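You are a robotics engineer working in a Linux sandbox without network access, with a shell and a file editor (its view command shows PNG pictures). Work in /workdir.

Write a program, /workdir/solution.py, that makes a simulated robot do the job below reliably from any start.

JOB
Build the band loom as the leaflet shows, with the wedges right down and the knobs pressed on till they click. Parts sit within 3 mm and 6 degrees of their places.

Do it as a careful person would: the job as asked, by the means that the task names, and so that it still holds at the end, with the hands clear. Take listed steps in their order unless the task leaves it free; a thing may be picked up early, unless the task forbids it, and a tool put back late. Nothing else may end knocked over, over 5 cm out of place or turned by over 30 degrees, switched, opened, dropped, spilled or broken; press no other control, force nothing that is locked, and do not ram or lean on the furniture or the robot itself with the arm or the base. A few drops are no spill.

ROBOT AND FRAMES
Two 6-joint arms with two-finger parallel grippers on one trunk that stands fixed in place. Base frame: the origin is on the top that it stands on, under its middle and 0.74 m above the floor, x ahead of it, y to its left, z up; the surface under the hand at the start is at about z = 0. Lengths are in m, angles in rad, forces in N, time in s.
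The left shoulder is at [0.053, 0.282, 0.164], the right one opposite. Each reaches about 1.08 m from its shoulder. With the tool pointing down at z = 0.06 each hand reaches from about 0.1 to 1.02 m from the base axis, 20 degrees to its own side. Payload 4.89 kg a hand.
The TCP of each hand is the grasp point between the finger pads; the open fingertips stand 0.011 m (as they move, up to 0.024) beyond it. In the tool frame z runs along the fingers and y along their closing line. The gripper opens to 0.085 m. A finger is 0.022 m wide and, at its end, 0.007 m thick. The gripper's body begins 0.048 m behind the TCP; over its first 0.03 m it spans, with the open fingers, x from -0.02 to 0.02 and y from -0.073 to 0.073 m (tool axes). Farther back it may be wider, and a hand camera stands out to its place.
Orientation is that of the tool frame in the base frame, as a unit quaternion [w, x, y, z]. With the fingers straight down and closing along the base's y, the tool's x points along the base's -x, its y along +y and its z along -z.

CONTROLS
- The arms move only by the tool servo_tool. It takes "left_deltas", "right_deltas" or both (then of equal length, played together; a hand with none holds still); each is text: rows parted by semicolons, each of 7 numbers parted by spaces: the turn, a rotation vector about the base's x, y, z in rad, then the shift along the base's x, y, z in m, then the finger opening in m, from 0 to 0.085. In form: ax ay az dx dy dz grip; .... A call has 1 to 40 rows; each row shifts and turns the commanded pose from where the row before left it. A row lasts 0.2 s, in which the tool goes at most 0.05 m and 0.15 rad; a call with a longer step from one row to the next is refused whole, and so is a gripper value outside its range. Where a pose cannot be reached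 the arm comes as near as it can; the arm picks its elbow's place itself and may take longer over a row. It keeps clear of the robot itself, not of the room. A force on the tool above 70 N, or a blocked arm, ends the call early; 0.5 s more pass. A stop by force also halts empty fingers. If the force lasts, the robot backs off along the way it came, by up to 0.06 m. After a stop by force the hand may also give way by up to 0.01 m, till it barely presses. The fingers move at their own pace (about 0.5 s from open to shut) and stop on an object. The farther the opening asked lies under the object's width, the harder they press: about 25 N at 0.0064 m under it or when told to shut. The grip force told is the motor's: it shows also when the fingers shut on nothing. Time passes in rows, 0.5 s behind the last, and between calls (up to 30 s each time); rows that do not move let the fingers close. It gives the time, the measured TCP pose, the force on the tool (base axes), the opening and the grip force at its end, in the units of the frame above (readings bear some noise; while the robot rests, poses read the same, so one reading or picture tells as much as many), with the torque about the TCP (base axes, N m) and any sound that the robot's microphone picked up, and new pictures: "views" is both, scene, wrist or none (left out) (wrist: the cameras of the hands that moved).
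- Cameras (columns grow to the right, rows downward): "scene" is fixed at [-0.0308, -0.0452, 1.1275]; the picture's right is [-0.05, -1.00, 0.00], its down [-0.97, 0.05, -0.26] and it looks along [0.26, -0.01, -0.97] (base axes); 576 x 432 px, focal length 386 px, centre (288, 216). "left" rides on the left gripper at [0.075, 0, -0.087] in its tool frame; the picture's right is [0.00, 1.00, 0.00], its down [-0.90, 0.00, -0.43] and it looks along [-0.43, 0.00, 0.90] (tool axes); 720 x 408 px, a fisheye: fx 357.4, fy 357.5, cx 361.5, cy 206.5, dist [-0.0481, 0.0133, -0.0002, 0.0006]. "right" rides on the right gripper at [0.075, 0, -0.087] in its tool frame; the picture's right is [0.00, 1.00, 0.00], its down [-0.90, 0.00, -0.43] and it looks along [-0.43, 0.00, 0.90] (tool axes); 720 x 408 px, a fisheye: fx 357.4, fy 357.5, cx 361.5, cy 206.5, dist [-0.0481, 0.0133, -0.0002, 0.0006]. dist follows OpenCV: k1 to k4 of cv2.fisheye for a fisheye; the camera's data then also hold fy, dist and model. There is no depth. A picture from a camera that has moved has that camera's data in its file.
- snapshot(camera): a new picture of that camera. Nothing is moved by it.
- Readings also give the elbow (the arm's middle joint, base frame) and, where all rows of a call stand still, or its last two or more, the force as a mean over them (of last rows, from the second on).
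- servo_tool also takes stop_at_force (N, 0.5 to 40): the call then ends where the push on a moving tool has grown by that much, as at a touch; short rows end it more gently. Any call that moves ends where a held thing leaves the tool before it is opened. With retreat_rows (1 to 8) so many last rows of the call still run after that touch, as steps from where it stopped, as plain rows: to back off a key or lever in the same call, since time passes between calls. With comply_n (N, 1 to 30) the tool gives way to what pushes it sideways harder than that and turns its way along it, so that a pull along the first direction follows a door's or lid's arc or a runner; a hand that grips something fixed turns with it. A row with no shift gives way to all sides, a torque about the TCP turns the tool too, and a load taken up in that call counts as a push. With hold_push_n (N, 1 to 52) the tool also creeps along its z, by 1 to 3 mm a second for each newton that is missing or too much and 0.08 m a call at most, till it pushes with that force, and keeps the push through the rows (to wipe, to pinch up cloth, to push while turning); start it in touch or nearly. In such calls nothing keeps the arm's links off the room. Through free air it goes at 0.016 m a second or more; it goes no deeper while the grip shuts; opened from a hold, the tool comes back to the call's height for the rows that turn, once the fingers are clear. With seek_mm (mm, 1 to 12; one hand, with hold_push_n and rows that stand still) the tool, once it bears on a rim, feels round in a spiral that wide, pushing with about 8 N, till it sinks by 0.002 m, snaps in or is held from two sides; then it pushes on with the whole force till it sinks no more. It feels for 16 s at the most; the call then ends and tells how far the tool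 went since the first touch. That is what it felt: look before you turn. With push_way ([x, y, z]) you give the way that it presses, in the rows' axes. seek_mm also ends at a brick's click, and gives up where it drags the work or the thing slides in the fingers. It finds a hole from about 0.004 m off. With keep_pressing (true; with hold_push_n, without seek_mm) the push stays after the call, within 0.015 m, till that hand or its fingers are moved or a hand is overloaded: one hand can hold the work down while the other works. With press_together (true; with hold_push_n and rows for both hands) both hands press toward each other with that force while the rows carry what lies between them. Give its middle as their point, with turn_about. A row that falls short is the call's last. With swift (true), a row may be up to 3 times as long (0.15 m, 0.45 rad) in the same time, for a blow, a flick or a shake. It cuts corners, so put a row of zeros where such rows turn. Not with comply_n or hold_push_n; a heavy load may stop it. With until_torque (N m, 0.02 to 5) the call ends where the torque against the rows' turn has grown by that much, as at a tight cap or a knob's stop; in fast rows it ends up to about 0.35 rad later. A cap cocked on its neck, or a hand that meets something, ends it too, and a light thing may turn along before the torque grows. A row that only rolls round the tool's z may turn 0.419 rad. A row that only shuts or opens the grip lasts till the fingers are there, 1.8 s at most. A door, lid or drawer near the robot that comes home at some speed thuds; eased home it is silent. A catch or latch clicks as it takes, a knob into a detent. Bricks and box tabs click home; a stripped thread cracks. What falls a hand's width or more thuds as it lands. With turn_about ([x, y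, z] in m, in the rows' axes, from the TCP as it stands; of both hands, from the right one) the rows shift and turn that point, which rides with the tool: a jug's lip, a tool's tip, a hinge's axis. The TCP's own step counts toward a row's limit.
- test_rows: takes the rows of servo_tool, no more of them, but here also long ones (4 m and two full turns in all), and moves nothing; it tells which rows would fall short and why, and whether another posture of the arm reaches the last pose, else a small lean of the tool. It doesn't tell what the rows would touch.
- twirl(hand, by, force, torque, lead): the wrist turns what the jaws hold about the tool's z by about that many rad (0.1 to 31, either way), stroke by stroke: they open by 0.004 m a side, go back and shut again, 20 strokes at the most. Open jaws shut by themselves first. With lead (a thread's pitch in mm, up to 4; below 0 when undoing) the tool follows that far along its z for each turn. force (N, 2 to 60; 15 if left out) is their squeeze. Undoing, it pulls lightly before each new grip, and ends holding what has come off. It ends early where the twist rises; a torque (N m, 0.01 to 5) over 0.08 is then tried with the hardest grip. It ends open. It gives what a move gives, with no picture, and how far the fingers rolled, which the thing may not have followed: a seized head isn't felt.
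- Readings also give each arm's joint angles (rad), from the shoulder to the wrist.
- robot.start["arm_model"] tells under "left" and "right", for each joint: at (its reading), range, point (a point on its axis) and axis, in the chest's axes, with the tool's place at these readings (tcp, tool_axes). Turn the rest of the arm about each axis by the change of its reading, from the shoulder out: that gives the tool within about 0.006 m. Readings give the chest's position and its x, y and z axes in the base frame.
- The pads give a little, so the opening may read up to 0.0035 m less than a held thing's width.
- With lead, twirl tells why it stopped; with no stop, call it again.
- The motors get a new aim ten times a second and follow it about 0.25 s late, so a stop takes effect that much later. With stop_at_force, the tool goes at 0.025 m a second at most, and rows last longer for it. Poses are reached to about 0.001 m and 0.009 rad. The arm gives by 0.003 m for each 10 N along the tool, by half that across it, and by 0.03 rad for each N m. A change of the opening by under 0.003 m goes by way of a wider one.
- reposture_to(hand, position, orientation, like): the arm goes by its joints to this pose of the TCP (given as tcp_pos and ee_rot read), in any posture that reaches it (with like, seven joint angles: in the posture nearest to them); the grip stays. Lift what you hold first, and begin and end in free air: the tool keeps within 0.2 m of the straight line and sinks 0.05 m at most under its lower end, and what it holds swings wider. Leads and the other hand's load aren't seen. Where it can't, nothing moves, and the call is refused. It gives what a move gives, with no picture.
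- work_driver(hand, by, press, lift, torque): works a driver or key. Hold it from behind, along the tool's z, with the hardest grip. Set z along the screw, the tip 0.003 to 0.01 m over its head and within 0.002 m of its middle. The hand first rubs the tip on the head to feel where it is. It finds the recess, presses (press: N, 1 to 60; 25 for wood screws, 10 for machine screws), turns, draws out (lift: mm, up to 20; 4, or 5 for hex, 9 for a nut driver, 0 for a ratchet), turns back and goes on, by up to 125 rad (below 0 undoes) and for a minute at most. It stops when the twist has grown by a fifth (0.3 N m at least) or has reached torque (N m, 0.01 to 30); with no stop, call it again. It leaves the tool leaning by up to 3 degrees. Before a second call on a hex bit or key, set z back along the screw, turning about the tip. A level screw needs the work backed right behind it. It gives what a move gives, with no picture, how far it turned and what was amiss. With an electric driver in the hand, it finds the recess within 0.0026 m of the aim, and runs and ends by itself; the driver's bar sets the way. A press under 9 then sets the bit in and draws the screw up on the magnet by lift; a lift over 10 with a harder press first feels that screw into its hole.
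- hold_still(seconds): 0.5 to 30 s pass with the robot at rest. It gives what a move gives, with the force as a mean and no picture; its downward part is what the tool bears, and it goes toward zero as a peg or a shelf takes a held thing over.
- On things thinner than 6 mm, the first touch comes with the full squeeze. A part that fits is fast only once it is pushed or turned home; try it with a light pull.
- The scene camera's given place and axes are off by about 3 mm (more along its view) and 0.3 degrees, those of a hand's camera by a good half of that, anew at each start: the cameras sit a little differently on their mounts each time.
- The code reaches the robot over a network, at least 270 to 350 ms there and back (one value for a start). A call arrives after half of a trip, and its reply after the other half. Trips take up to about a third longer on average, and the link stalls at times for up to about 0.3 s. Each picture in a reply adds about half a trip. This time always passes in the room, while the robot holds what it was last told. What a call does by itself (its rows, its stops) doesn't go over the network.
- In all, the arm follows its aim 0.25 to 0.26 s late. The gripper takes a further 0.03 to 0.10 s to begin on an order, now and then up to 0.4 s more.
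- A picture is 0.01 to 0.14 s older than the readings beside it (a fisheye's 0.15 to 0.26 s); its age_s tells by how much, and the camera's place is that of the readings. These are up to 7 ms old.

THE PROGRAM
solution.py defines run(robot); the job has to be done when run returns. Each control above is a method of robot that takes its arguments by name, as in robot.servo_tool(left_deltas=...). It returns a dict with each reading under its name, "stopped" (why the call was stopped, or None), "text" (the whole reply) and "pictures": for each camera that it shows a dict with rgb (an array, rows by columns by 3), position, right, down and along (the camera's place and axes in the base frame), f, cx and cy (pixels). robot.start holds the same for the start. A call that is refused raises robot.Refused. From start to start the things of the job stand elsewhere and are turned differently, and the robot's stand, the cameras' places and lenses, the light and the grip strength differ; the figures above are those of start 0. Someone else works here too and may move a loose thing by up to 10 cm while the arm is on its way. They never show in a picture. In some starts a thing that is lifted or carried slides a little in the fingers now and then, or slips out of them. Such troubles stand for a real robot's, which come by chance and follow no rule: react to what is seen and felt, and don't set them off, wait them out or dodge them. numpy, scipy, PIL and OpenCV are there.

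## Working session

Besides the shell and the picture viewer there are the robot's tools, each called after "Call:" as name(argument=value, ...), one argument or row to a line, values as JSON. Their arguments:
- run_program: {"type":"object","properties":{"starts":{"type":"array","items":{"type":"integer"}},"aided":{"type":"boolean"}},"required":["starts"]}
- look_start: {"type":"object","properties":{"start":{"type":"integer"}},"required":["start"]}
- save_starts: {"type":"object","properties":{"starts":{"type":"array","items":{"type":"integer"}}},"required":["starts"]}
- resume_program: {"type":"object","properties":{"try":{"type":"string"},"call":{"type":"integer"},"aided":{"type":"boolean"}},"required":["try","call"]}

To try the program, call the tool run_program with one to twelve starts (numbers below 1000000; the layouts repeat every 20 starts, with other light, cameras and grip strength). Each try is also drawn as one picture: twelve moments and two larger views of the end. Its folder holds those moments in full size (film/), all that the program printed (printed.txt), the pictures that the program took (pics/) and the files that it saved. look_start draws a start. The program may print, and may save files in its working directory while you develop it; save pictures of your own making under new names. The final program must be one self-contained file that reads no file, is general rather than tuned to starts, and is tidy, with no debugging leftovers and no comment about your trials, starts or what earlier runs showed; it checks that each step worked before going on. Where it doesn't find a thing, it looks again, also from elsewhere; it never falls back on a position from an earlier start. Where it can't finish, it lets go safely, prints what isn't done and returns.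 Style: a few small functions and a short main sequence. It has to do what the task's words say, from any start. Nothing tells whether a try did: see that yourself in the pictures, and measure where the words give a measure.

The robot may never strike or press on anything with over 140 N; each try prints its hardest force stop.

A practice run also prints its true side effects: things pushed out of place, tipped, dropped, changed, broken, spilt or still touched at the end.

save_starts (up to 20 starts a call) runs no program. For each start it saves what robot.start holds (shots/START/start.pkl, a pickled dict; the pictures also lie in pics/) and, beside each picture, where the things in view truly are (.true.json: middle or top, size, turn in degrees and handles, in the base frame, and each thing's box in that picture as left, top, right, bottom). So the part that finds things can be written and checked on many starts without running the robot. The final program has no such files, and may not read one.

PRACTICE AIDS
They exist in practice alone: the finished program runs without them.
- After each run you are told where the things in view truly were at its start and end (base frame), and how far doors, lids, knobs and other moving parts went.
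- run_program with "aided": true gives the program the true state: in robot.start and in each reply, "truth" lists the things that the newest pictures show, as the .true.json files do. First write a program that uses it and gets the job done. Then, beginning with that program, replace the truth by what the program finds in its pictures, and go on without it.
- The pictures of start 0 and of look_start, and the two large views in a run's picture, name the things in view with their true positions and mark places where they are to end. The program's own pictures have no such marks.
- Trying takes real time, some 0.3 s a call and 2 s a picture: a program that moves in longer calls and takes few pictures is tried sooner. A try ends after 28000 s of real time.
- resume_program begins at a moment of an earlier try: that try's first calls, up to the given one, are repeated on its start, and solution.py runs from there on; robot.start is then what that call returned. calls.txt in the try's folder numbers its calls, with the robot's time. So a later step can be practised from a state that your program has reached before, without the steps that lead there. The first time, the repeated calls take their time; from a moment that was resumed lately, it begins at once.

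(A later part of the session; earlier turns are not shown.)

```bash
cd /workdir; ls; wc -l src/*
```

```text
__pycache__
a.png
b.png
b0.png
b1.png
b2.png
dev
layouts.py
log.txt
loom.py
m0.png
m1.png
o1.txt
o2.txt
pics
runs
shots
solution.py
src
start0
  116 src/a_geometry.py
  147 src/b_shapes.py
   91 src/c_view.py
  103 src/d_fit.py
  141 src/e_search.py
  183 src/f_reach.py
  173 src/g_plan.py
   98 src/h_arm.py
  227 src/i_bench.py
  370 src/j_job.py
 1649 total
```

```bash
cd /workdir; cat src/a_geometry.py src/b_shapes.py src/c_view.py src/d_fit.py
```

```text
"""Builds the band loom of the leaflet: sides, wedges, beams, knobs, heddle, shuttle.

The hand cameras find every part by fitting a model of it to their pictures. Each part is then
picked, carried low, looked at again in the hand, set in with a force stop and checked.
Lengths are in m (models in mm), angles in rad unless said otherwise; poses are 4 x 4 matrices.
"""
import copy
import itertools
from collections import namedtuple
from contextlib import suppress
from functools import cached_property, lru_cache, reduce

import cv2
import numpy as np
from scipy.ndimage import maximum_filter1d
from scipy.spatial.transform import Rotation

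MM = 0.001
DEG = np.pi / 180
RANDOM = np.random.default_rng(0)
inv = np.linalg.inv
norm = np.linalg.norm


class Trouble(Exception):
    """A step didn't work."""


class OutOfReach(Trouble):
    """An arm doesn't get to where it should go."""


# ---------------------------------------------------------------- geometry

def poses(numbers):
    """Poses from rows of x, y, z, yaw, pitch, roll."""
    numbers = np.asarray(numbers, float)
    rows = numbers.reshape(-1, 6)
    T = np.tile(np.eye(4), (len(rows), 1, 1))
    T[:, :3, :3] = Rotation.from_euler('ZYX', rows[:, 3:]).as_matrix()
    T[:, :3, 3] = rows[:, :3]
    return T.reshape(numbers.shape[:-1] + (4, 4))


def pose(x=0, y=0, z=0, yaw=0, pitch=0, roll=0):
    return poses([x, y, z, yaw, pitch, roll])


UP, DOWN = np.array([0, 0, 1.0]), pose(pitch=np.pi)
HALF_TURNS = np.array([pose(), pose(yaw=np.pi)])


def apply(T, points):
    return points @ np.swapaxes(T[..., :3, :3], -1, -2) + T[..., None, :3, 3]


def moved(T, twist):
    """T turned about its own origin by twist[:3] and shifted by twist[3:], in base axes."""
    result = T.copy()
    result[:3, :3] = Rotation.from_rotvec(twist[:3]).as_matrix() @ T[:3, :3]
    result[:3, 3] += twist[3:]
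    return result


def twist_between(A, B):
    return np.r_[Rotation.from_matrix(B[:3, :3] @ A[:3, :3].T).as_rotvec(), B[:3, 3] - A[:3, 3]]


def raised(T, height):
    return pose(z=height) @ T


def heading(T):
    return np.arctan2(T[1, 0], T[0, 0])


def wrapped(angle):
    return (angle + np.pi) % (2 * np.pi) - np.pi


def unit(vectors):
    return vectors / np.maximum(norm(vectors, axis=-1, keepdims=True), 1e-12)


def lattice(low, high, step):
    counts = np.ceil(np.subtract(high, low) / step - 1e-6).astype(int) + 1
    axes = [np.linspace(*numbers) for numbers in zip(low, high, counts)]
    return np.stack(np.meshgrid(*axes, indexing='ij'), -1).reshape(-1, len(axes))


def inside(points, boxes, margin=0.0):
    """For each point, whether it lies in one of the boxes (low and high corners)."""
    points = points[..., None, :]
    return ((points > boxes[:, 0] - margin) & (points < boxes[:, 1] + margin)).all(-1).any(-1)


def crossed(points, eye, slabs):
    """For each point, whether one of the solids (lows and highs along each axis) hides it from the eye."""
    rays = (eye - points)[:, None] + 1e-12
    a, b = (slabs[:, 0] - points[:, None]) / rays, (slabs[:, 1] - points[:, None]) / rays
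    enter, leave = np.minimum(a, b).max(-1), np.maximum(a, b).min(-1)
    return ((enter < leave) & (leave > 0) & (enter < 1)).any(-1)


def climb(score, starts, spread, rounds=8, tries=24):
    """Improves each start by random steps that shrink; gives the results, best first."""
    best = np.array(starts, float)
    for shrink in 0.68 ** np.arange(rounds):
        steps = RANDOM.normal(size=(len(best), tries, best.shape[1])) * spread * shrink
        steps[:, 0] = 0
        trial = best[:, None] + steps
        scores = score(trial.reshape(-1, best.shape[1])).reshape(len(best), tries)
        best = trial[np.arange(len(best)), scores.argmax(1)]
    return best[np.argsort(-scores.max(1))]


# ---------------------------------------------------------------- models of the parts

WOOD, BROWN, RED, BLUE, TEAL, PALE, TABLE = range(7)
OCTAGON = np.array([[1, 0, 0], [0, 1, 0], [0, 0, 1], [0, 0.707, 0.707], [0, 0.707, -0.707]]).T


def block(x0, x1, y0, y1, z0, z1, colour=WOOD, mirror='xy'):
    """A box (mm) together with its mirror images."""
    xs = {(x0, x1), (-x1, -x0)} if 'x' in mirror else {(x0, x1)}
    ys = {(y0, y1), (-y1, -y0)} if 'y' in mirror else {(y0, y1)}
    return [(np.array([x, y, (z0, z1)]).T * MM, colour, False) for x in sorted(xs) for y in sorted(ys)]


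def rod(x0, x1, radius, colour=WOOD, z=0):
    """A cylinder (mm) along x."""
    return [(np.array([[x0, -radius, z - radius], [x1, radius, z + radius]]) * MM, colour, True)]


def slabs_of(box, is_round=False):
    """A box's, or the cylinder's in it, extent along the axes of OCTAGON."""
    half = (box[1] - box[0]) / 2
    reach = np.r_[half[0], [0.94 * half[1]] * 4] if is_round else half @ np.abs(OCTAGON)
    return box.mean(0) @ OCTAGON + np.outer([-1, 1], reach)


def box_edges(box, solid):
    """Rows of point, direction, outward normal and radius along those edges that are true corners."""
    for along, a, b in itertools.product(range(3), (0, 1), (0, 1)):
        u, v, tangent = np.eye(3)[[(along + 1) % 3, (along + 2) % 3, along]]
        length = (box[1] - box[0]) @ tangent
        count = int(np.ceil(length / (4 * MM))) if length > 2 * MM else 0
        start = box[0] * tangent + box[a] * u + box[b] * v
        points = start + np.outer((np.arange(count) + 0.5) / max(count, 1) * length, tangent)
        around = np.array([u + v, u - v, -u + v, -u - v])
        filled = inside(points[:, None] + 0.1 * MM * around, solid)
        for point, quadrants in zip(points, filled):
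            if quadrants.sum() % 2:
                yield [*point, *tangent, *unit(-(quadrants @ around)), 0]


def rod_edges(box):
    """The same for a cylinder: its rims, and its outlines as points on the axis with a radius."""
    radius, z = box[1, 1], box[:, 2].mean()
    for x in np.arange(box[0, 0] + 2 * MM, box[1, 0], 4 * MM):
        yield from ([x, 0, z, 1, 0, 0, 0, 0, 0, side * radius] for side in (-1, 1))
    for end, turn in itertools.product((0, 1), np.arange(0, 2 * np.pi, 2 * MM / radius)):
        c, s = np.cos(turn), np.sin(turn)
        yield [box[end, 0], radius * c, z + radius * s, 0, -s, c, 2 * end - 1, c, s, 0]


class Shape:
    """A part's model: edges to fit, boxes that hide things, and points in and around it."""

    def __init__(self, *pieces, taper=None, footed=False, edges=None):
        self.pieces = pieces = sum(pieces, [])
        self.boxes = np.array([box for box, _, _ in pieces])
        self.slabs = np.array([slabs_of(box, is_round) for box, _, is_round in pieces])
        edges = edges or [rod_edges(box) if is_round else box_edges(box, self.boxes) for box, _, is_round in pieces]
        self.edges = np.unique(np.round([row for rows in edges for row in rows], 6), axis=0)
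        if footed:
            self.edges = self.edges[self.edges[:, 2] > 0]  # shadow blurs the edges on the table
        if taper:
            self.edges[:, 0] *= np.interp(self.edges[:, 2] / MM, *taper)
        self.low, self.high = self.boxes[:, 0].min(0), self.boxes[:, 1].max(0)
        self.middle = (self.low + self.high) / 2
        self.outline = lattice(self.low, self.high, 16 * MM)
        self.outline = self.outline[np.isclose(self.outline[:, 2, None], [self.low[2], self.high[2]]).any(1)]
        self.colour, self.core = pieces[0][1], {}
        for box, colour, is_round in pieces:
            half = (box[1] - box[0]) / 2
            inset = np.minimum(half, 2 * MM + is_round * half * [0, 0.2, 0.2])
            points = lattice(box[0] + inset, box[1] - inset, 4 * MM)
            self.core[colour] = np.vstack([self.core.get(colour, np.empty((0, 3))), points])
        self.core = {colour: RANDOM.permutation(points)[:90] for colour, points in self.core.items()
                     if colour is not None}
        around = RANDOM.uniform(self.low - 12 * MM, self.high + 12 * MM, (4000, 3))
        self.halo = around[inside(around, self.boxes, 12 * MM) & ~inside(around, self.boxes, 5 * MM)][:160]


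def joined(firm, shaky=()):
    """One shape made of parts (shape and pose) that stand square to each other. Only the firm ones give edges."""
    pieces = [(np.sort(apply(T, box), 0), *rest) for shape, T in [*firm, *shaky] for box, *rest in shape.pieces]
    edges = []
    for shape, T in firm:
        points, tangents, outward, radii = np.hsplit(shape.edges, [3, 6, 9])
        edges.append(np.c_[apply(T, points), tangents @ T[:3, :3].T, outward @ T[:3, :3].T, radii])
    return Shape(pieces, edges=edges)


BASE = Shape(block(-65, 65, -70, 70, 19, 32, BROWN), block(-52, 52, -62, 62, 0, 19, BROWN),
             block(65, 78, 19, 49, 19, 32, BROWN), block(89, 98, 19, 49, 19, 32, BROWN),
             block(78, 89, 19, 27, 19, 32, BROWN), block(78, 89, 41, 49, 19, 32, BROWN),
             block(98, 101, 22, 46, 21, 30, BROWN), block(-55, 55, -66, -48, 32, 32.4, RED, 'x'), footed=True)
SIDE = Shape(block(-112, 112, -16, 16, 0, 8), block(-112, 112, -7, 7, 8, 17),
             block(-18, 18, -7, 7, 17, 33.5), block(50, 112, -7, 7, 17, 33.5),
             block(-112, 112, -7, 7, 33.5, 40), block(4.5, 58.5, -7, 7, 40, 66),
             block(58.5, 65.5, -7, 7, 40, 48), block(65.5, 85.25, -7, 7, 40, 66),
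             block(85.25, 98.75, -7, 7, 40, 46), block(98.75, 112, -7, 7, 40, 66), footed=True)
WEDGE = Shape(block(-6, 6, -4, 4, 0, 22, RED), block(-9, 9, -4, 4, 22, 78, RED),
              taper=([21.9, 22, 78], [1, 0.97, 1.22]))
BEAM = Shape(rod(-50.5, 50.5, 11.6, PALE), rod(-64, -50.5, 11.3), rod(50.5, 64, 11.3), rod(-85.5, -64, 6),
             rod(64, 85.5, 6), rod(85.5, 101, 5, None))
KNOB = Shape(rod(-8, 8, 19, BLUE), rod(-8, 8, 6, BLUE))
HEDDLE = Shape(block(51.5, 63.5, -7, 7, 0, 84), block(-51.5, 51.5, -6, 6, 70, 84),
               block(-51.5, 51.5, -5, 5, 0, 12.5), block(63.5, 86, -4, 4, 0, 30),
               block(-51.5, 51.5, -1, 1, 12.5, 70, None))
SHUTTLE = Shape(rod(-59.5, 59.5, 6.5, TEAL, 6.5), rod(-59.5, 59.5, 6.5, TEAL, 20.1),
                block(-59.5, 59.5, -6.4, 6.4, 6.5, 20.1, TEAL), block(59.5, 85, -3, 3, 0.8, 25.8, BROWN))
RACK = Shape(block(-95, 95, -52.5, -22.5, 0, 28, WOOD, 'x'), block(65.5, 79.5, -22.5, 52.5, 0, 28, WOOD, 'x'),
             footed=True)
CRADLE = Shape(block(65.5, 79.5, -70, 70, 0, 25), block(-65.5, 65.5, 21, 33, 0, 7), footed=True)
RACK_PARTS = ([(WEDGE, pose(x * MM, -37.5 * MM, 6 * MM)) for x in (-75, -25, 25, 75)]
              + [(RACK, pose()), (HEDDLE, pose(0, 32.5 * MM, 8 * MM))])
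FULL_RACK = joined(RACK_PARTS)
NAMES = {BASE: 'base', SIDE: 'side', WEDGE: 'wedge', BEAM: 'beam', KNOB: 'knob', HEDDLE: 'heddle',
         SHUTTLE: 'shuttle', RACK: 'wedge rack', CRADLE: 'beam cradle'}

# Ways to lie, as z, pitch and roll: those in which a part may be put on the table, and further ones.
UPRIGHT = (0, 0, 0)
STANDS = {SIDE: [UPRIGHT], WEDGE: [(4 * MM, 0, np.pi / 2)], BEAM: [(11 * MM, 0, 0)],
          KNOB: [(8 * MM, np.pi / 2, 0), (19 * MM, 0, 0)], HEDDLE: [UPRIGHT], SHUTTLE: [UPRIGHT]}
RESTS = {SIDE: [(16 * MM, 0, 98 * DEG)], WEDGE: [(6 * MM, 0, 0)], BEAM: [(20.5 * MM, 0, 0)],
         HEDDLE: [(8 * MM, 0, 0), (7 * MM, 0, np.pi / 2)], SHUTTLE: [(9.5 * MM, 0, 0), (6 * MM, 0, np.pi / 2)]}


def finger_tip(opening):
    """How far the fingertips stand beyond the TCP."""
    return np.interp(opening, [0.02, 0.04, 0.06, 0.085], [0.0242, 0.0225, 0.0189, 0.0111])


def hand_boxes(opening):
    """The gripper in the tool frame: fingers, links and body."""
    half, tip = opening / 2 / MM, finger_tip(opening) / MM
    pieces = (block(-11, 11, half, half + 7, tip - 38, tip) + block(-11, 11, half, half + 13, tip - 40, tip - 7)
              + block(-15, 15, half, half + 32, tip - 60, tip - 42) + block(-20, 20, -70, 70, -88, tip - 62))
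    return np.array([box for box, _, _ in pieces])


@lru_cache
def hand_hull(opening):
    """Points on the whole hand with its camera."""
    rear = block(60, 99, -25, 25, -118, -86, mirror='') + block(-55, 40, -20, 20, -124, -86, mirror='')
    boxes = [box for box, _, _ in rear + block(-38, 38, -38, 38, -170, -100)]
    return np.vstack([lattice(*box, 13 * MM if box[1, 2] > -0.02 else 25 * MM) for box in hand_boxes(opening)]
                     + [lattice(*box, 40 * MM) for box in boxes])


# ---------------------------------------------------------------- pictures

# Hue, its spread (degrees) and the least strength of WOOD, BROWN, RED, BLUE, TEAL and PALE.
HUES = [(-60, 17, 0.09), (-38, 12, 0.08), (-8, 17, 0.3), (142, 20, 0.13), (182, 18, 0.3), (-80, 17, 0.05)]


def sample(image, pixels):
    """The image at any array of (column, row) places; zero outside it."""
    flat = pixels.reshape(-1, 2).astype(np.float32)
    padded = np.pad(flat, ((0, -len(flat) % 1000 + 1000), (0, 0))).reshape(-1, 1000, 2)
    values = cv2.remap(image, padded, None, cv2.INTER_LINEAR)
    return values.reshape(padded.size // 2, -1)[:len(flat)].reshape(pixels.shape[:-1] + image.shape[2:])


def ramp(value, middle, half_width=None):
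    return np.clip(0.5 + (value - middle) / (2 * half_width if half_width else middle), 0, 1)


def camera_pose(picture):
    T = np.eye(4)
    T[:3] = np.column_stack([picture[key] for key in ('right', 'down', 'along', 'position')])
    return T


class View:
    """A hand camera's picture, with where the camera and the fingers were."""

    def __init__(self, picture, tool, opening, correction):
        self.picture, self.tool, self.opening = picture, tool, opening
        self.fingers = np.array([slabs_of(box + np.array([[-1], [1]]) * MM) for box in hand_boxes(opening)])
        self.camera = camera_pose(picture) @ correction
        self.image = cv2.GaussianBlur(np.log(picture['rgb'].astype(np.float32) + 25), (0, 0), 0.6)

    def project(self, points):
        lens = self.picture
        camera = self.camera.astype(points.dtype)
        x, y, z = np.moveaxis((points - camera[:3, 3]) @ camera[:3, :3], -1, 0)
        radius = np.hypot(x, y) + 1e-9
        angle = np.arctan2(radius, z)
        scale = angle * np.polyval(np.r_[lens['dist'][::-1], 1].astype(points.dtype), angle ** 2) / radius
        return np.stack([lens['cx'] + lens['f'] * x * scale, lens['cy'] + lens['fy'] * y * scale], -1)

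    def frames(self, pixels, border=3):
        """Whether the pixels lie in the picture and in the lens's circle."""
        size = np.array(self.image.shape[1::-1])
        within = ((pixels > border) & (pixels < size - 1 - border)).all(-1)
        return within & (norm(pixels - size / 2, axis=-1) < size[0] / 2 - border)

    def sees(self, points, things):
        """Whether the points are in view and hidden neither by the fingers nor by the things."""
        clear = self.frames(self.project(points))
        near = [(T, shape.slabs) for shape, T in things if norm(T[:2, 3] - points[0, :2]) < 0.3]
        for T, slabs in [(self.tool, self.fingers)] + near:
            local = apply(inv(T), np.vstack([points[clear], self.camera[:3, 3]])) @ OCTAGON
            clear[clear] = ~crossed(local[:-1], local[-1], slabs)
        return clear

    @cached_property
    def open_pixels(self):
        """1 where the picture shows something other than the fingers."""
        grid = np.dstack(np.meshgrid(*map(np.arange, self.image.shape[1::-1])))
        mask = self.frames(grid).astype(np.float32)
        for box in hand_boxes(self.opening):
            outline = self.project(apply(self.tool, lattice(box[0] - 2 * MM, box[1] + 2 * MM, 10 * MM)))
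            cv2.fillConvexPoly(mask, cv2.convexHull(outline.astype(np.int32)), 0)
        return mask

    def shows(self, pixels):
        return sample(self.open_pixels, pixels) > 0.99

    @cached_property
    def colours(self):
        """How much each pixel looks like each colour, with the table's grey as the white balance."""
        light = np.log(cv2.GaussianBlur(self.picture['rgb'].astype(np.float32), (0, 0), 0.8) + 10)
        tone = light - light[..., 1:2] * np.float32([1, 0, 1])
        pixels = self.project(lattice((0.12, -0.6, 0), (0.46, 0.6, 0), 5 * MM))
        table = sample(tone, pixels[self.shows(pixels)])
        table = np.vstack([table, np.zeros(3, np.float32)])
        grey = table[np.argsort(table[:, 0] - table[:, 2])[len(table) // 5]]  # wood is warmer than the table
        for tolerance in (0.1, 0.05):
            grey = np.median(np.vstack([grey, table[norm((table - grey)[:, ::2], axis=1) < tolerance]]), 0)
        red, bright, blue = np.moveaxis(tone - grey, -1, 0)
        hue, strength = np.arctan2(blue, red) / DEG, np.hypot(red, blue)
        layers = [np.exp(-(((hue - middle + 180) % 360 - 180) / spread) ** 4) * ramp(strength, least)
                  for middle, spread, least in HUES]
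        neutral = 1 - ramp(strength, 0.08)
        layers[WOOD] = np.maximum(layers[WOOD], 0.7 * layers[BROWN])  # as it looks in the shade
        layers[PALE] = np.maximum(layers[PALE] * ramp(bright, 0, 0.2), neutral * ramp(bright, 0.2, 0.08))
        return np.float32(layers + [neutral * ramp(bright, -1, 0.1) * ramp(-bright, -0.25, 0.05)])


# ---------------------------------------------------------------- fitting a model's edges to pictures

STEP = 0.5  # pixels between the samples across an edge
Fit = namedtuple('Fit', 'pose quality count')


def visible_edges(shape, T, view, others):
    """Points on the shape's edges that the view can see, and the edges' directions."""
    points = apply(T, shape.edges[:, :3])
    tangents, outward = shape.edges[:, 3:6] @ T[:3, :3].T, shape.edges[:, 6:9] @ T[:3, :3].T
    rays = unit(points - view.camera[:3, 3])
    points += shape.edges[:, 9:] * unit(np.cross(tangents, rays))
    seen = view.sees(points + 0.3 * MM * outward, [(shape, T)] + others)
    seen &= np.abs((rays * tangents).sum(1)) < 0.95
    return points[seen], tangents[seen]


def edge_profiles(shape, T, view, others, reach):
    """For each visible edge point: the pixels that it moves across its edge for a twist of the
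    shape, and the picture's contrast along that line, up to reach pixels to either side."""
    points, tangents = visible_edges(shape, T, view, others)
    pixels = view.project(points)
    slopes = (view.project(points[:, None] + 1e-5 * np.eye(3)) - pixels[:, None]) / 1e-5
    along = unit(np.einsum('nk,nkp->np', tangents, slopes))
    across = along[:, ::-1] * [1, -1]
    gain = np.einsum('nkp,np->nk', slopes, across)
    offsets = np.arange(-reach - STEP, reach + 1.5 * STEP, STEP)
    line = pixels[:, None] + offsets[:, None] * across[:, None]
    values = sum(sample(view.image, line + k * along[:, None]) for k in (-1.5, 0, 1.5)) / 3
    contrast = norm(values[:, 2:] - values[:, :-2], axis=-1) * view.frames(line[:, 1:-1], 1)
    return np.hstack([np.cross(points - T[:3, 3], gain), gain]), contrast


def all_profiles(shape, T, views, others, reach):
    found = [edge_profiles(shape, T, view, others, reach) for view in views]
    return np.vstack([rows for rows, _ in found]), np.vstack([contrast for _, contrast in found])


def nearest_edges(contrast, width):
    """The offset (pixels) and weight of the best edge near the middle of each profile."""
    before, here, after = contrast[:, :-2], contrast[:, 1:-1], contrast[:, 2:]
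    offsets = (np.arange(here.shape[1]) - (here.shape[1] - 1) / 2) * STEP
    offsets = offsets + STEP * np.clip((after - before) / np.maximum(4 * here - 2 * before - 2 * after, 1e-6), -1, 1)
    weights = ((here >= before) & (here > after)) * here ** 2 / (here ** 2 + 0.05 ** 2)
    best = np.arange(len(here)), (weights * np.exp(-0.5 * (offsets / width) ** 2)).argmax(1)
    return offsets[best], weights[best]


def solve(rows, offsets, weights, prior, width):
    """Robust least squares: the step that moves the edge points by their offsets and stays near the prior."""
    step = np.zeros(rows.shape[1])
    for _ in range(4):
        weighted = rows.T * weights / (1 + ((offsets - rows @ step) / width) ** 2) ** 2
        step = np.linalg.solve(weighted @ rows + np.eye(len(step)), weighted @ offsets + prior)
    return step


def rough_fit(shape, T, views, others, freedom):
    """Searches the whole range of the freedom for the place where most edges match."""
    reach = 24
    rows, contrast = all_profiles(shape, T, views, others, reach)
    if len(rows) < 10:
        return np.zeros(freedom.shape[1])
    pick = RANDOM.permutation(len(rows))[:400]
    rows, contrast = rows[pick] @ freedom, contrast[pick]
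    strength = contrast / (contrast + 0.08)
    strength = cv2.GaussianBlur(strength, (0, 1), 2.5) - cv2.GaussianBlur(strength, (0, 1), 12)

    def score(steps):
        index = np.clip(np.rint((steps @ rows.T + reach) / STEP).astype(int), 0, strength.shape[1] - 1)
        return strength[np.arange(len(rows)), index].mean(1) - 0.002 * (steps ** 2).sum(1)

    starts = RANDOM.normal(size=(600, freedom.shape[1])) * np.linspace(0, 1.3, 600)[:, None]
    return climb(score, starts[np.argsort(-score(starts))[:10]], 0.4, rounds=7, tries=16)[0]


def quality_of(matched, directions):
    """The share of matched edge points, with most weight on the level direction in which it is least."""
    share = matched.sum() / (len(matched) + 10)
    turns = np.arange(0, np.pi, np.pi / 12)
    weights = (directions @ [np.cos(turns), np.sin(turns)]) ** 4
    return (share + 2 * ((matched @ weights + 5 * share) / (weights.sum(0) + 5)).min()) / 3


def fit(shape, T, views, others, freedom):
    """The pose near T that matches the views. The columns of freedom are the twists by which it may be off."""
    step = rough_fit(shape, T, views, others, freedom)
    for width in (2.5, 1.5, 1.0):
        rows, contrast = all_profiles(shape, moved(T, freedom @ step), views, others, 5)
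        offsets, weights = nearest_edges(contrast, width)
        change = solve(rows @ freedom, offsets, weights / 4, -step, width)
        step = step + change
    matched = weights * np.exp(-0.5 * ((offsets - rows @ freedom @ change) / 0.7) ** 2)
    return Fit(moved(T, freedom @ step), quality_of(matched, unit(rows[:, 3:5])), len(matched))


def freedom_of(turns, shifts, axes=np.eye(4), lever=np.zeros(3)):
    """Twists of the given sizes (degrees, mm) about and along the axes, for a shape at the lever from the pivot."""
    twists = np.kron(np.eye(2), axes[:3, :3])
    twists[3:, :3] = np.cross(axes[:3, :3].T, lever).T
    return twists * np.r_[np.multiply(turns, DEG), np.multiply(shifts, MM)]
```

```bash
cd /workdir; cat src/e_search.py src/f_reach.py
```

```text
# ---------------------------------------------------------------- finding things anywhere on the table

LOW, HIGH = np.array([0.0, -0.92, -0.005]), np.array([0.64, 0.68, 0.095])  # the space that is searched
GOOD_FIT, FAIR_FIT = 0.38, 0.3
FLAT = (0, 0, 3), (5, 5, 0)  # degrees and mm by which a thing may be off where it was seen or put
LOOSENESS = {WEDGE: ((2, 2, 8), (3, 3, 0))}


class Volume:
    """For each point over the table, how well all the views agree on each colour there."""

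    def __init__(self, views, voxel=5 * MM):
        self.views, self.voxel, self.size = views, voxel, np.rint((HIGH - LOW) / voxel).astype(int) + 1
        self.points = (np.indices(self.size).reshape(3, -1).T * voxel + LOW).astype(np.float32)
        total, count = np.zeros((TABLE, len(self.points)), np.float32), np.zeros(len(self.points), np.float32)
        for view in views:
            pixels = view.project(self.points)
            seen = np.flatnonzero(view.shows(pixels))
            total[:, seen] += [sample(np.log(layer + 0.1), pixels[seen]) for layer in view.colours[:TABLE]]
            count[seen] += 1
        inner = ((self.points > LOW + voxel / 2) & (self.points < HIGH - voxel / 2)).all(1)
        self.values = (np.exp(total / np.maximum(count, 1)) - 0.1) * np.minimum(count / 2, 1) * inner

    def nearest(self, T):
        """The four views that show the place best."""
        points = T[:3, 3] + lattice([-0.03, -0.03, 0], [0.03, 0.03, 0], 0.03)
        return sorted(self.views, key=lambda view: norm(view.camera[:3, 3] - T[:3, 3])
                      - 0.3 * view.shows(view.project(points)).mean())[:4]

    def mean_at(self, colour, T, points):
        scaled = ((T[:, :3] - np.c_[np.zeros((3, 3)), LOW - self.voxel / 2]) / self.voxel).astype(np.float32)
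        index = (scaled.reshape(-1, 4) @ np.c_[points, np.ones(len(points))].T.astype(np.float32)).astype(np.int32)
        x, y, z = (np.clip(index[axis::3], 0, self.size[axis] - 1) for axis in range(3))
        return self.values[colour].take((x * self.size[1] + y) * self.size[2] + z).mean(1)

    def erase(self, shape, T):
        """Takes out what a known thing accounts for."""
        corners = apply(T, lattice(shape.low - 5 * MM, shape.high + 5 * MM, 1))
        near = np.flatnonzero(inside(self.points, np.array([[corners.min(0), corners.max(0)]], np.float32)))
        self.values[:, near[inside(apply(inv(T), self.points[near]), shape.boxes, 4 * MM)]] = 0

    def match(self, shape, T, every=1):
        """For each pose, how well the colours fill the shape and keep out of the space around it."""
        core = [self.mean_at(colour, T, points[::every]) for colour, points in shape.core.items()]
        return (core[0] + np.mean(core, 0)) / 2 - 0.8 * self.mean_at(shape.colour, T, shape.halo[::every])

    def proposals(self, shape, rest, count, tries=12000):
        """Likely poses of the shape: lying as the rest (z, pitch, roll) says or, with none, in any way."""
        numbers = np.c_[np.zeros((tries, 3)), Rotation.random(tries, RANDOM).as_euler('ZYX')]
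        free = np.array([1, 1, 0, 1, 0, 0] if rest else [1] * 6)
        if rest:
            numbers[:, free == 0] = rest
        anchors = apply(poses(numbers), RANDOM.choice(shape.core[shape.colour], tries)[:, None])[:, 0]
        weights = self.values[shape.colour].astype(float) ** 4 + 1e-12
        if rest:
            weights *= np.abs(self.points[:, 2] - min(np.percentile(anchors[:, 2], 80), 0.08)) < self.voxel
        cells = self.points[RANDOM.choice(len(weights), tries, p=weights / weights.sum())]
        numbers[:, :3] += (cells - anchors) * free[:3]
        starts = distinct(numbers[np.argsort(-self.match(shape, poses(numbers), 3))], shape, 20 * MM, 30)
        spread = np.array([8 * MM, 8 * MM, 6 * MM, 0.15, 0.2, 0.3]) * free
        best = climb(lambda rows: self.match(shape, poses(rows)), starts, spread, 8, 16 if rest else 40)
        return poses(distinct(best, shape, 10 * MM, count))


def distinct(numbers, shape, apart, count):
    """The first rows of poses that put the shape in different places."""
    marks = apply(poses(numbers[:2000]), np.array([shape.low, shape.high]))
    kept, left = [], np.ones(len(marks), bool)
    while left.any() and len(kept) < count:
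        kept.append(left.argmax())
        left &= norm(marks - marks[kept[-1]], axis=-1).max(1) > apart
    return numbers[kept]


def best_fit(shape, candidates, volume, others, freedom):
    """Fits each candidate to the nearest views; gives the one that matches best in edges and colour."""
    fits = [fit(shape, T, volume.nearest(T), others, freedom) for T in candidates]
    match = volume.match(shape, np.array([found.pose for found in fits]))
    quality = np.array([found.quality * ramp(found.count / len(shape.edges), 0.25, 0.1) for found in fits])
    best = np.argmax(match + 2 * quality)
    return fits[best]._replace(quality=quality[best] * ramp(match[best], 0.15, 0.1))


def likeliest(shape, rests, count, volume):
    """The poses, lying as one of the rests, that match the colours best."""
    candidates = np.concatenate([volume.proposals(shape, rest, count) for rest in rests])
    match = volume.match(shape, candidates)
    order = np.argsort(-match)[:count]
    candidates = candidates[order[match[order] >= match.max() - 0.2]]
    if shape is BEAM:  # only its edges tell which end has the stub
        return np.concatenate(candidates[:, None] @ HALF_TURNS)
    return candidates


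def search(shape, volume, others, hints=()):
    """The best fit of the shape: at one of the hints or at rest anywhere, else lying in any way."""
    rests, freedom = STANDS.get(shape, [UPRIGHT]) + RESTS.get(shape, []), freedom_of(*LOOSENESS.get(shape, FLAT))
    untried, fits = copy.copy(volume), []
    untried.values = volume.values.copy()
    for extra in hints, (), ():
        candidates = likeliest(shape, rests, 5, untried)
        fits.append(best_fit(shape, [*extra, *candidates], volume, others, freedom))
        if fits[-1].quality > GOOD_FIT + 0.1:
            return fits[-1]
        for T in candidates:
            untried.erase(shape, T)
    if shape in STANDS:
        tumbled = best_fit(shape, likeliest(shape, [None], 8, volume), volume, others, freedom_of([5] * 3, [3] * 3))
        fits.append(tumbled._replace(quality=tumbled.quality - 0.05))
    return max(fits, key=lambda found: found.quality)


def calibrate(T, views):
    """Corrects where each hand's camera sits, from views (by hand) of the base at about T.
    Gives the base's pose and the corrections."""
    base_freedom, camera_freedom = freedom_of(*FLAT), freedom_of([0.2] * 3, [2] * 3)
    system = []
    for index, seen in enumerate(views.values()):
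        for view in seen:
            alone = fit(BASE, T, [view], [], freedom_of([0.5, 0.5, 1], [4, 4, 3]))
            if alone.quality < FAIR_FIT:
                continue
            rows, contrast = edge_profiles(BASE, alone.pose, view, [], 3)
            offsets, weights = nearest_edges(contrast, 1.0)
            turn, arm = view.camera[:3, :3], T[:3, 3] - view.camera[:3, 3]
            carried = np.block([[turn, np.zeros((3, 3))], [np.cross(turn.T, arm).T, turn]])
            columns = np.zeros((len(rows), 18))
            columns[:, :6] = rows @ base_freedom
            columns[:, 6 + 6 * index:12 + 6 * index] = -rows @ carried @ camera_freedom
            system.append(np.c_[columns, offsets + rows @ twist_between(T, alone.pose), weights / 4])
    if len(system) < 4:
        raise Trouble('the base was not seen well enough to set the cameras')
    system = np.vstack(system)
    step = np.zeros(18)
    for width in (20, 3, 1):
        step += solve(system[:, :18], system[:, 18] - system[:, :18] @ step, system[:, 19], -step, width)
    corrections = [moved(np.eye(4), camera_freedom @ step[6 + 6 * index:12 + 6 * index]) for index in range(2)]
    return moved(T, base_freedom @ step[:6]), dict(zip(views, corrections))



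# ---------------------------------------------------------------- where a hand can go

HANDS, OTHER = {'left': 1, 'right': -1}, {'left': 'right', 'right': 'left'}
HOVER = 0.05  # how far over a grasp the hand comes and leaves
CELL, CORNER, CELLS = 2 * MM, np.array([-0.2, -1.1]), (550, 1000)  # the grid of height maps
FLOOR = np.dstack([*np.indices(CELLS) * CELL + CORNER[:, None, None], np.zeros(CELLS)]).astype(np.float32)
MARGINS, HEADROOM = np.array([[0, 4, 8, 16], [-5, 4, 8, 16]]) * MM
HAND_BALLS = np.array([[0, 0, -160], [60, 0, -100], [0, 40, -60], [0, -40, -60], [0, 20, 0], [0, -20, 0]]) * MM
BALL = np.array([[0, 0, -50], [40, 0, -30], [-40, 0, -30], [0, 40, -30], [0, -40, -30]]) * MM


def parked(hand):
    """Where a hand waits; its arm then stands out to the side little more than its foot does."""
    return pose(0.42, 0.34 * HANDS[hand], 0.35) @ DOWN


def links_of(hand, tools):
    """For tool poses: points along the arm (3 foot, 5 upper arm, 5 forearm, 2 wrist, 6 hand), the yaw that
    the tool has within the wrist's range, and the joints' slack (below 0 out of reach, from 1 on at ease)."""
    wrist = tools[:, :3, 3] - 0.242 * tools[:, :3, 2]
    foot = np.array([0.06, 0.42 * HANDS[hand], 0.164]) + 0 * wrist
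    x, y, _ = (wrist - foot).T
    turn = np.arctan2(y, x) + HANDS[hand] * np.arcsin(0.134 / np.maximum(np.hypot(x, y), 0.134))
    ahead = np.c_[np.cos(turn), np.sin(turn), 0 * turn]
    inward = HANDS[hand] * np.cross(ahead, UP)
    axis = unit(np.cross(tools[:, :3, 2], np.cross(UP, ahead)))
    hinge = wrist - 0.1 * axis - 0.134 * inward
    span = norm(hinge - foot, axis=1)
    rise = np.arctan2((hinge - foot) @ UP, ((hinge - foot) * ahead).sum(1))
    rise += np.arccos(np.clip((0.425 ** 2 + span ** 2 - 0.392 ** 2) / (2 * 0.425 * span), -1, 1))
    elbow = foot + 0.425 * (np.cos(rise)[:, None] * ahead + np.sin(rise)[:, None] * UP)
    roll = np.arccos(np.clip(-(tools[:, :3, 0] * axis).sum(1), -1, 1))
    slack = np.min([np.hypot(x, y) - 0.16, span - 0.18, 0.79 - span, (2.95 - roll) / 5], 0) / 0.08
    points = [*np.linspace(foot - 0.14 * UP, foot, 3), *np.linspace(foot, elbow, 5) + 0.138 * inward,
              *np.linspace(elbow, hinge, 5), wrist - 0.1 * axis, wrist, *apply(tools, HAND_BALLS).swapaxes(0, 1)]
    return np.stack(points, 1), turn + wrapped(np.arctan2(-tools[:, 1, 0], -tools[:, 0, 0]) - turn), slack


def gap(points, others):
    """The least distance between two sets of points, for each row of them."""
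    squares = (points ** 2).sum(-1)[..., None] - 2 * points @ others.swapaxes(-1, -2)
    return np.sqrt(np.abs(squares + (others ** 2).sum(-1)[..., None, :]).min((-1, -2)))


def ease(hand, tools, terrain):
    """The slack of the joints and of the arm's distance to itself, the parked arm, the pole, wall and terrain."""
    points, _, slack = links_of(hand, tools)
    distances = [gap(points[:, 14:], points[:, :7]) - 0.125,
                 gap(points[:, 6:], links_of(OTHER[hand], parked(OTHER[hand])[None])[0]) - 0.14,
                 norm(points[..., :2], axis=-1).min(1) - 0.08,
                 2 * (points[:, 3:, 1].min(1) - terrain.wall - 0.065),
                 -terrain.lifts(points[:, 11:15, None] + BALL)[..., -1].max(1)]
    return np.minimum(slack, np.min(distances, 0) / 0.05)


def cells_of(points):
    return np.clip(((points[..., :2] - CORNER) / CELL).astype(np.int32), 0, np.int32(CELLS) - 1)


def heights_of(solids):
    heights = np.zeros(CELLS, np.float32)
    corners = [apply(T, lattice(*box, 1)) for shape, T in solids for box in shape.boxes]
    for points in sorted(corners, key=lambda points: points[:, 2].max()):
        cv2.fillConvexPoly(heights, cv2.convexHull(cells_of(points)[:, ::-1].copy()), points[:, 2].max())
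    return heights


def grown(heights, margin):
    size = 2 * round(margin / CELL) + 1
    return cv2.dilate(heights, cv2.getStructuringElement(cv2.MORPH_ELLIPSE, (size, size)))


def bare_table(views):
    """For each cell, whether any view shows the bare table there."""
    pixels = [view.project(FLOOR) for view in views]
    return np.any([sample(view.colours[TABLE], at) * view.shows(at) > 0.4 for view, at in zip(views, pixels)], 0)


def light_steps(views, axis):
    """For each cell, how much lighter the floor looks just beyond it along the axis than just before it."""
    total, count = np.zeros((2, *CELLS), np.float32)
    for view in views:
        pixels = view.project(FLOOR)
        shown, light = view.shows(pixels), sample(view.image[..., 2].copy(), pixels)
        both = np.roll(shown, -3, axis) & np.roll(shown, 3, axis)
        total += np.clip(np.roll(light, -3, axis) - np.roll(light, 3, axis), -0.15, 0.15) * both
        count += both
    return total / np.maximum(count, min(len(views), 2))


def find_wall(views):
    """The y of the wall on the right: the step from the table to its light paint, all along what is in view."""
    x, y = FLOOR[:, 0, 0], FLOOR[0, :, 1]
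    steps = -light_steps(views, 1)[(x > 0.2) & (x < 0.68)] * (y < -0.49)
    steps = steps.sum(0) / np.maximum(np.count_nonzero(steps, 0), 80)
    return y[steps >= 0.9 * steps.max()].max() + 5 * MM


def leaflet_heights(views, wall):
    """A height map of the two leaflets, which slope up from the longest steps from table to paper."""
    rise = light_steps(views, 0) * (FLOOR[..., 1] > wall) * (FLOOR[..., 1] < 0.89)
    edge = lattice((0, -0.21, 0), (0, 0.21, 0), 10 * MM)
    starts = lattice((0.42, -0.5, 0, -0.3, 0, 0), (0.6, 0.8, 0, 0.3, 0, 0), [5 * MM, 0.05, 1, 0.025, 1, 1])
    heights = np.zeros(CELLS, np.float32)

    def score(numbers):
        return rise[tuple(np.moveaxis(cells_of(apply(poses(numbers), edge)), -1, 0))].mean(1)

    for _ in range(2):
        best = pose(*climb(score, starts[np.argsort(-score(starts))[:5]], np.array([3 * MM, 0.03, 0, 0.015, 0, 0]))[0])
        behind, aside, _ = np.moveaxis(apply(inv(best), FLOOR), -1, 0)
        heights[:] = np.maximum(heights, np.minimum((behind + 5 * MM) * 1.45, 0.27) * (np.abs(aside) < 0.25))
        starts = starts[np.abs(starts[:, 1] - best[1, 3]) > 0.4]
    return heights


class Terrain:
    """Height maps of the ground and the solids on it, grown by each of the margins, and the wall's y."""

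    def __init__(self, ground, solids, wall=-np.inf):
        self.wall = wall
        heights = np.maximum(ground, heights_of(solids))
        layers = np.dstack([grown(heights, margin) for margin in MARGINS]).reshape(-1, len(MARGINS))
        self.layers = np.maximum(layers + (layers > 0) * HEADROOM, 0).astype(np.float32)

    def lifts(self, points):
        """For each set of points, how far it must rise to clear the terrain by each margin."""
        cells = cells_of(points)
        return (self.layers.take(cells[..., 0] * CELLS[1] + cells[..., 1], 0) - points[..., 2:]).max(-2)


def strain(hand, tools, opening, terrain):
    """What it costs to have the hand at each pose: lean, reach and nearness to things; inf where it can't."""
    costs = np.full(len(tools), np.inf)
    lean, tilt = np.arccos(np.clip(-tools[:, 2, 2], -1, 1)), np.abs(tools[:, 2, 1])
    some = np.flatnonzero((lean < 62 * DEG) & (tilt < 0.75))
    slack = np.minimum(ease(hand, tools[some], terrain), ease(hand, raised(tools[some], HOVER), terrain))
    some, slack = some[slack > 0], slack[slack > 0]
    near = terrain.lifts(apply(tools[some], hand_hull(opening))) > 0
    across = np.maximum(-HANDS[hand] * tools[some, 1, 3], 0)
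    total = 2 * lean[some] + 5 * tilt[some] + 2 * np.maximum(1 - slack, 0) + 3 * across + near @ [0, 3, 1, 0.5]
    costs[some] = np.where(near[:, 0], np.inf, total)
    return costs


def route(hand, start, goal, hull, terrain, load):
    """Tool poses from the start to the goal: up, along a bent line just over the terrain, and down.
    With a load (its shape) it goes round things rather than over them, and with a side closely so."""
    keep_low, margin = load is not None, -2 if load is SIDE else -1
    ends = np.array([start, goal])
    first, last = np.c_[ends[:, :3, 3], links_of(hand, ends)[1],
                        Rotation.from_matrix((ends @ DOWN)[:, :3, :3]).as_euler('ZYX')[:, 1:]]

    def paths(bends, count, window=3):
        share = np.linspace(0, 1, count)[:, None]
        numbers = first + share * (last - first) + np.zeros((len(bends), 1, 1))
        numbers[..., :4] += np.sin(np.pi * share * [1, 2]) @ bends.reshape(-1, 2, 4)
        tools = poses(numbers) @ DOWN
        points = apply(tools, hull)
        lift = np.maximum(terrain.lifts(points)[..., margin], 8 * MM - points[..., 2].min(-1))
        height = tools[..., 2, 3] + maximum_filter1d(np.maximum(lift, 0), window)
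        tools[..., 2, 3] = np.minimum(np.maximum.accumulate(height, 1),
                                      np.maximum.accumulate(height[:, ::-1], 1)[:, ::-1])
        slack = np.minimum(ease(hand, tools.reshape(-1, 4, 4), terrain).reshape(height.shape),
                           (norm(points[..., :2], axis=-1).min(-1) - 0.035) / 0.02)
        return tools, slack, norm(np.diff(numbers, axis=1) * [1, 1, 1, 0.1, 0, 0], axis=-1).sum(1)

    def score(bends):
        tools, slack, length = paths(bends, 24)
        return 20 * np.minimum(slack - 0.15, 0).mean(1) - length - (30 if keep_low else 1) * tools[..., 2, 3].mean(1)

    bend = np.zeros((1, 8))
    if keep_low or paths(bend, 40)[1].min() < 0:
        spread = np.array([0.05, 0.05, 0.01, 0.3, 0.02, 0.02, 0, 0.2])
        starts = RANDOM.normal(size=(120, 8)) * spread * np.linspace(0, 2, 120)[:, None]
        bend = climb(score, starts[np.argsort(-score(starts))[:3]], spread / 2, rounds=6, tries=16)[:1]
    stride = 3 if keep_low else 5
    tools, slack, _ = paths(bend, stride * int(paths(bend, 24)[2][0] / (stride * 0.007) + 1) + 1, 2 * stride + 1)
    if slack.min() < min(0, *slack[0, [0, -1]]) - 0.3:
        raise OutOfReach(f'no way was found for the {hand} arm')
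    return [*tools[0, ::stride], goal]
```

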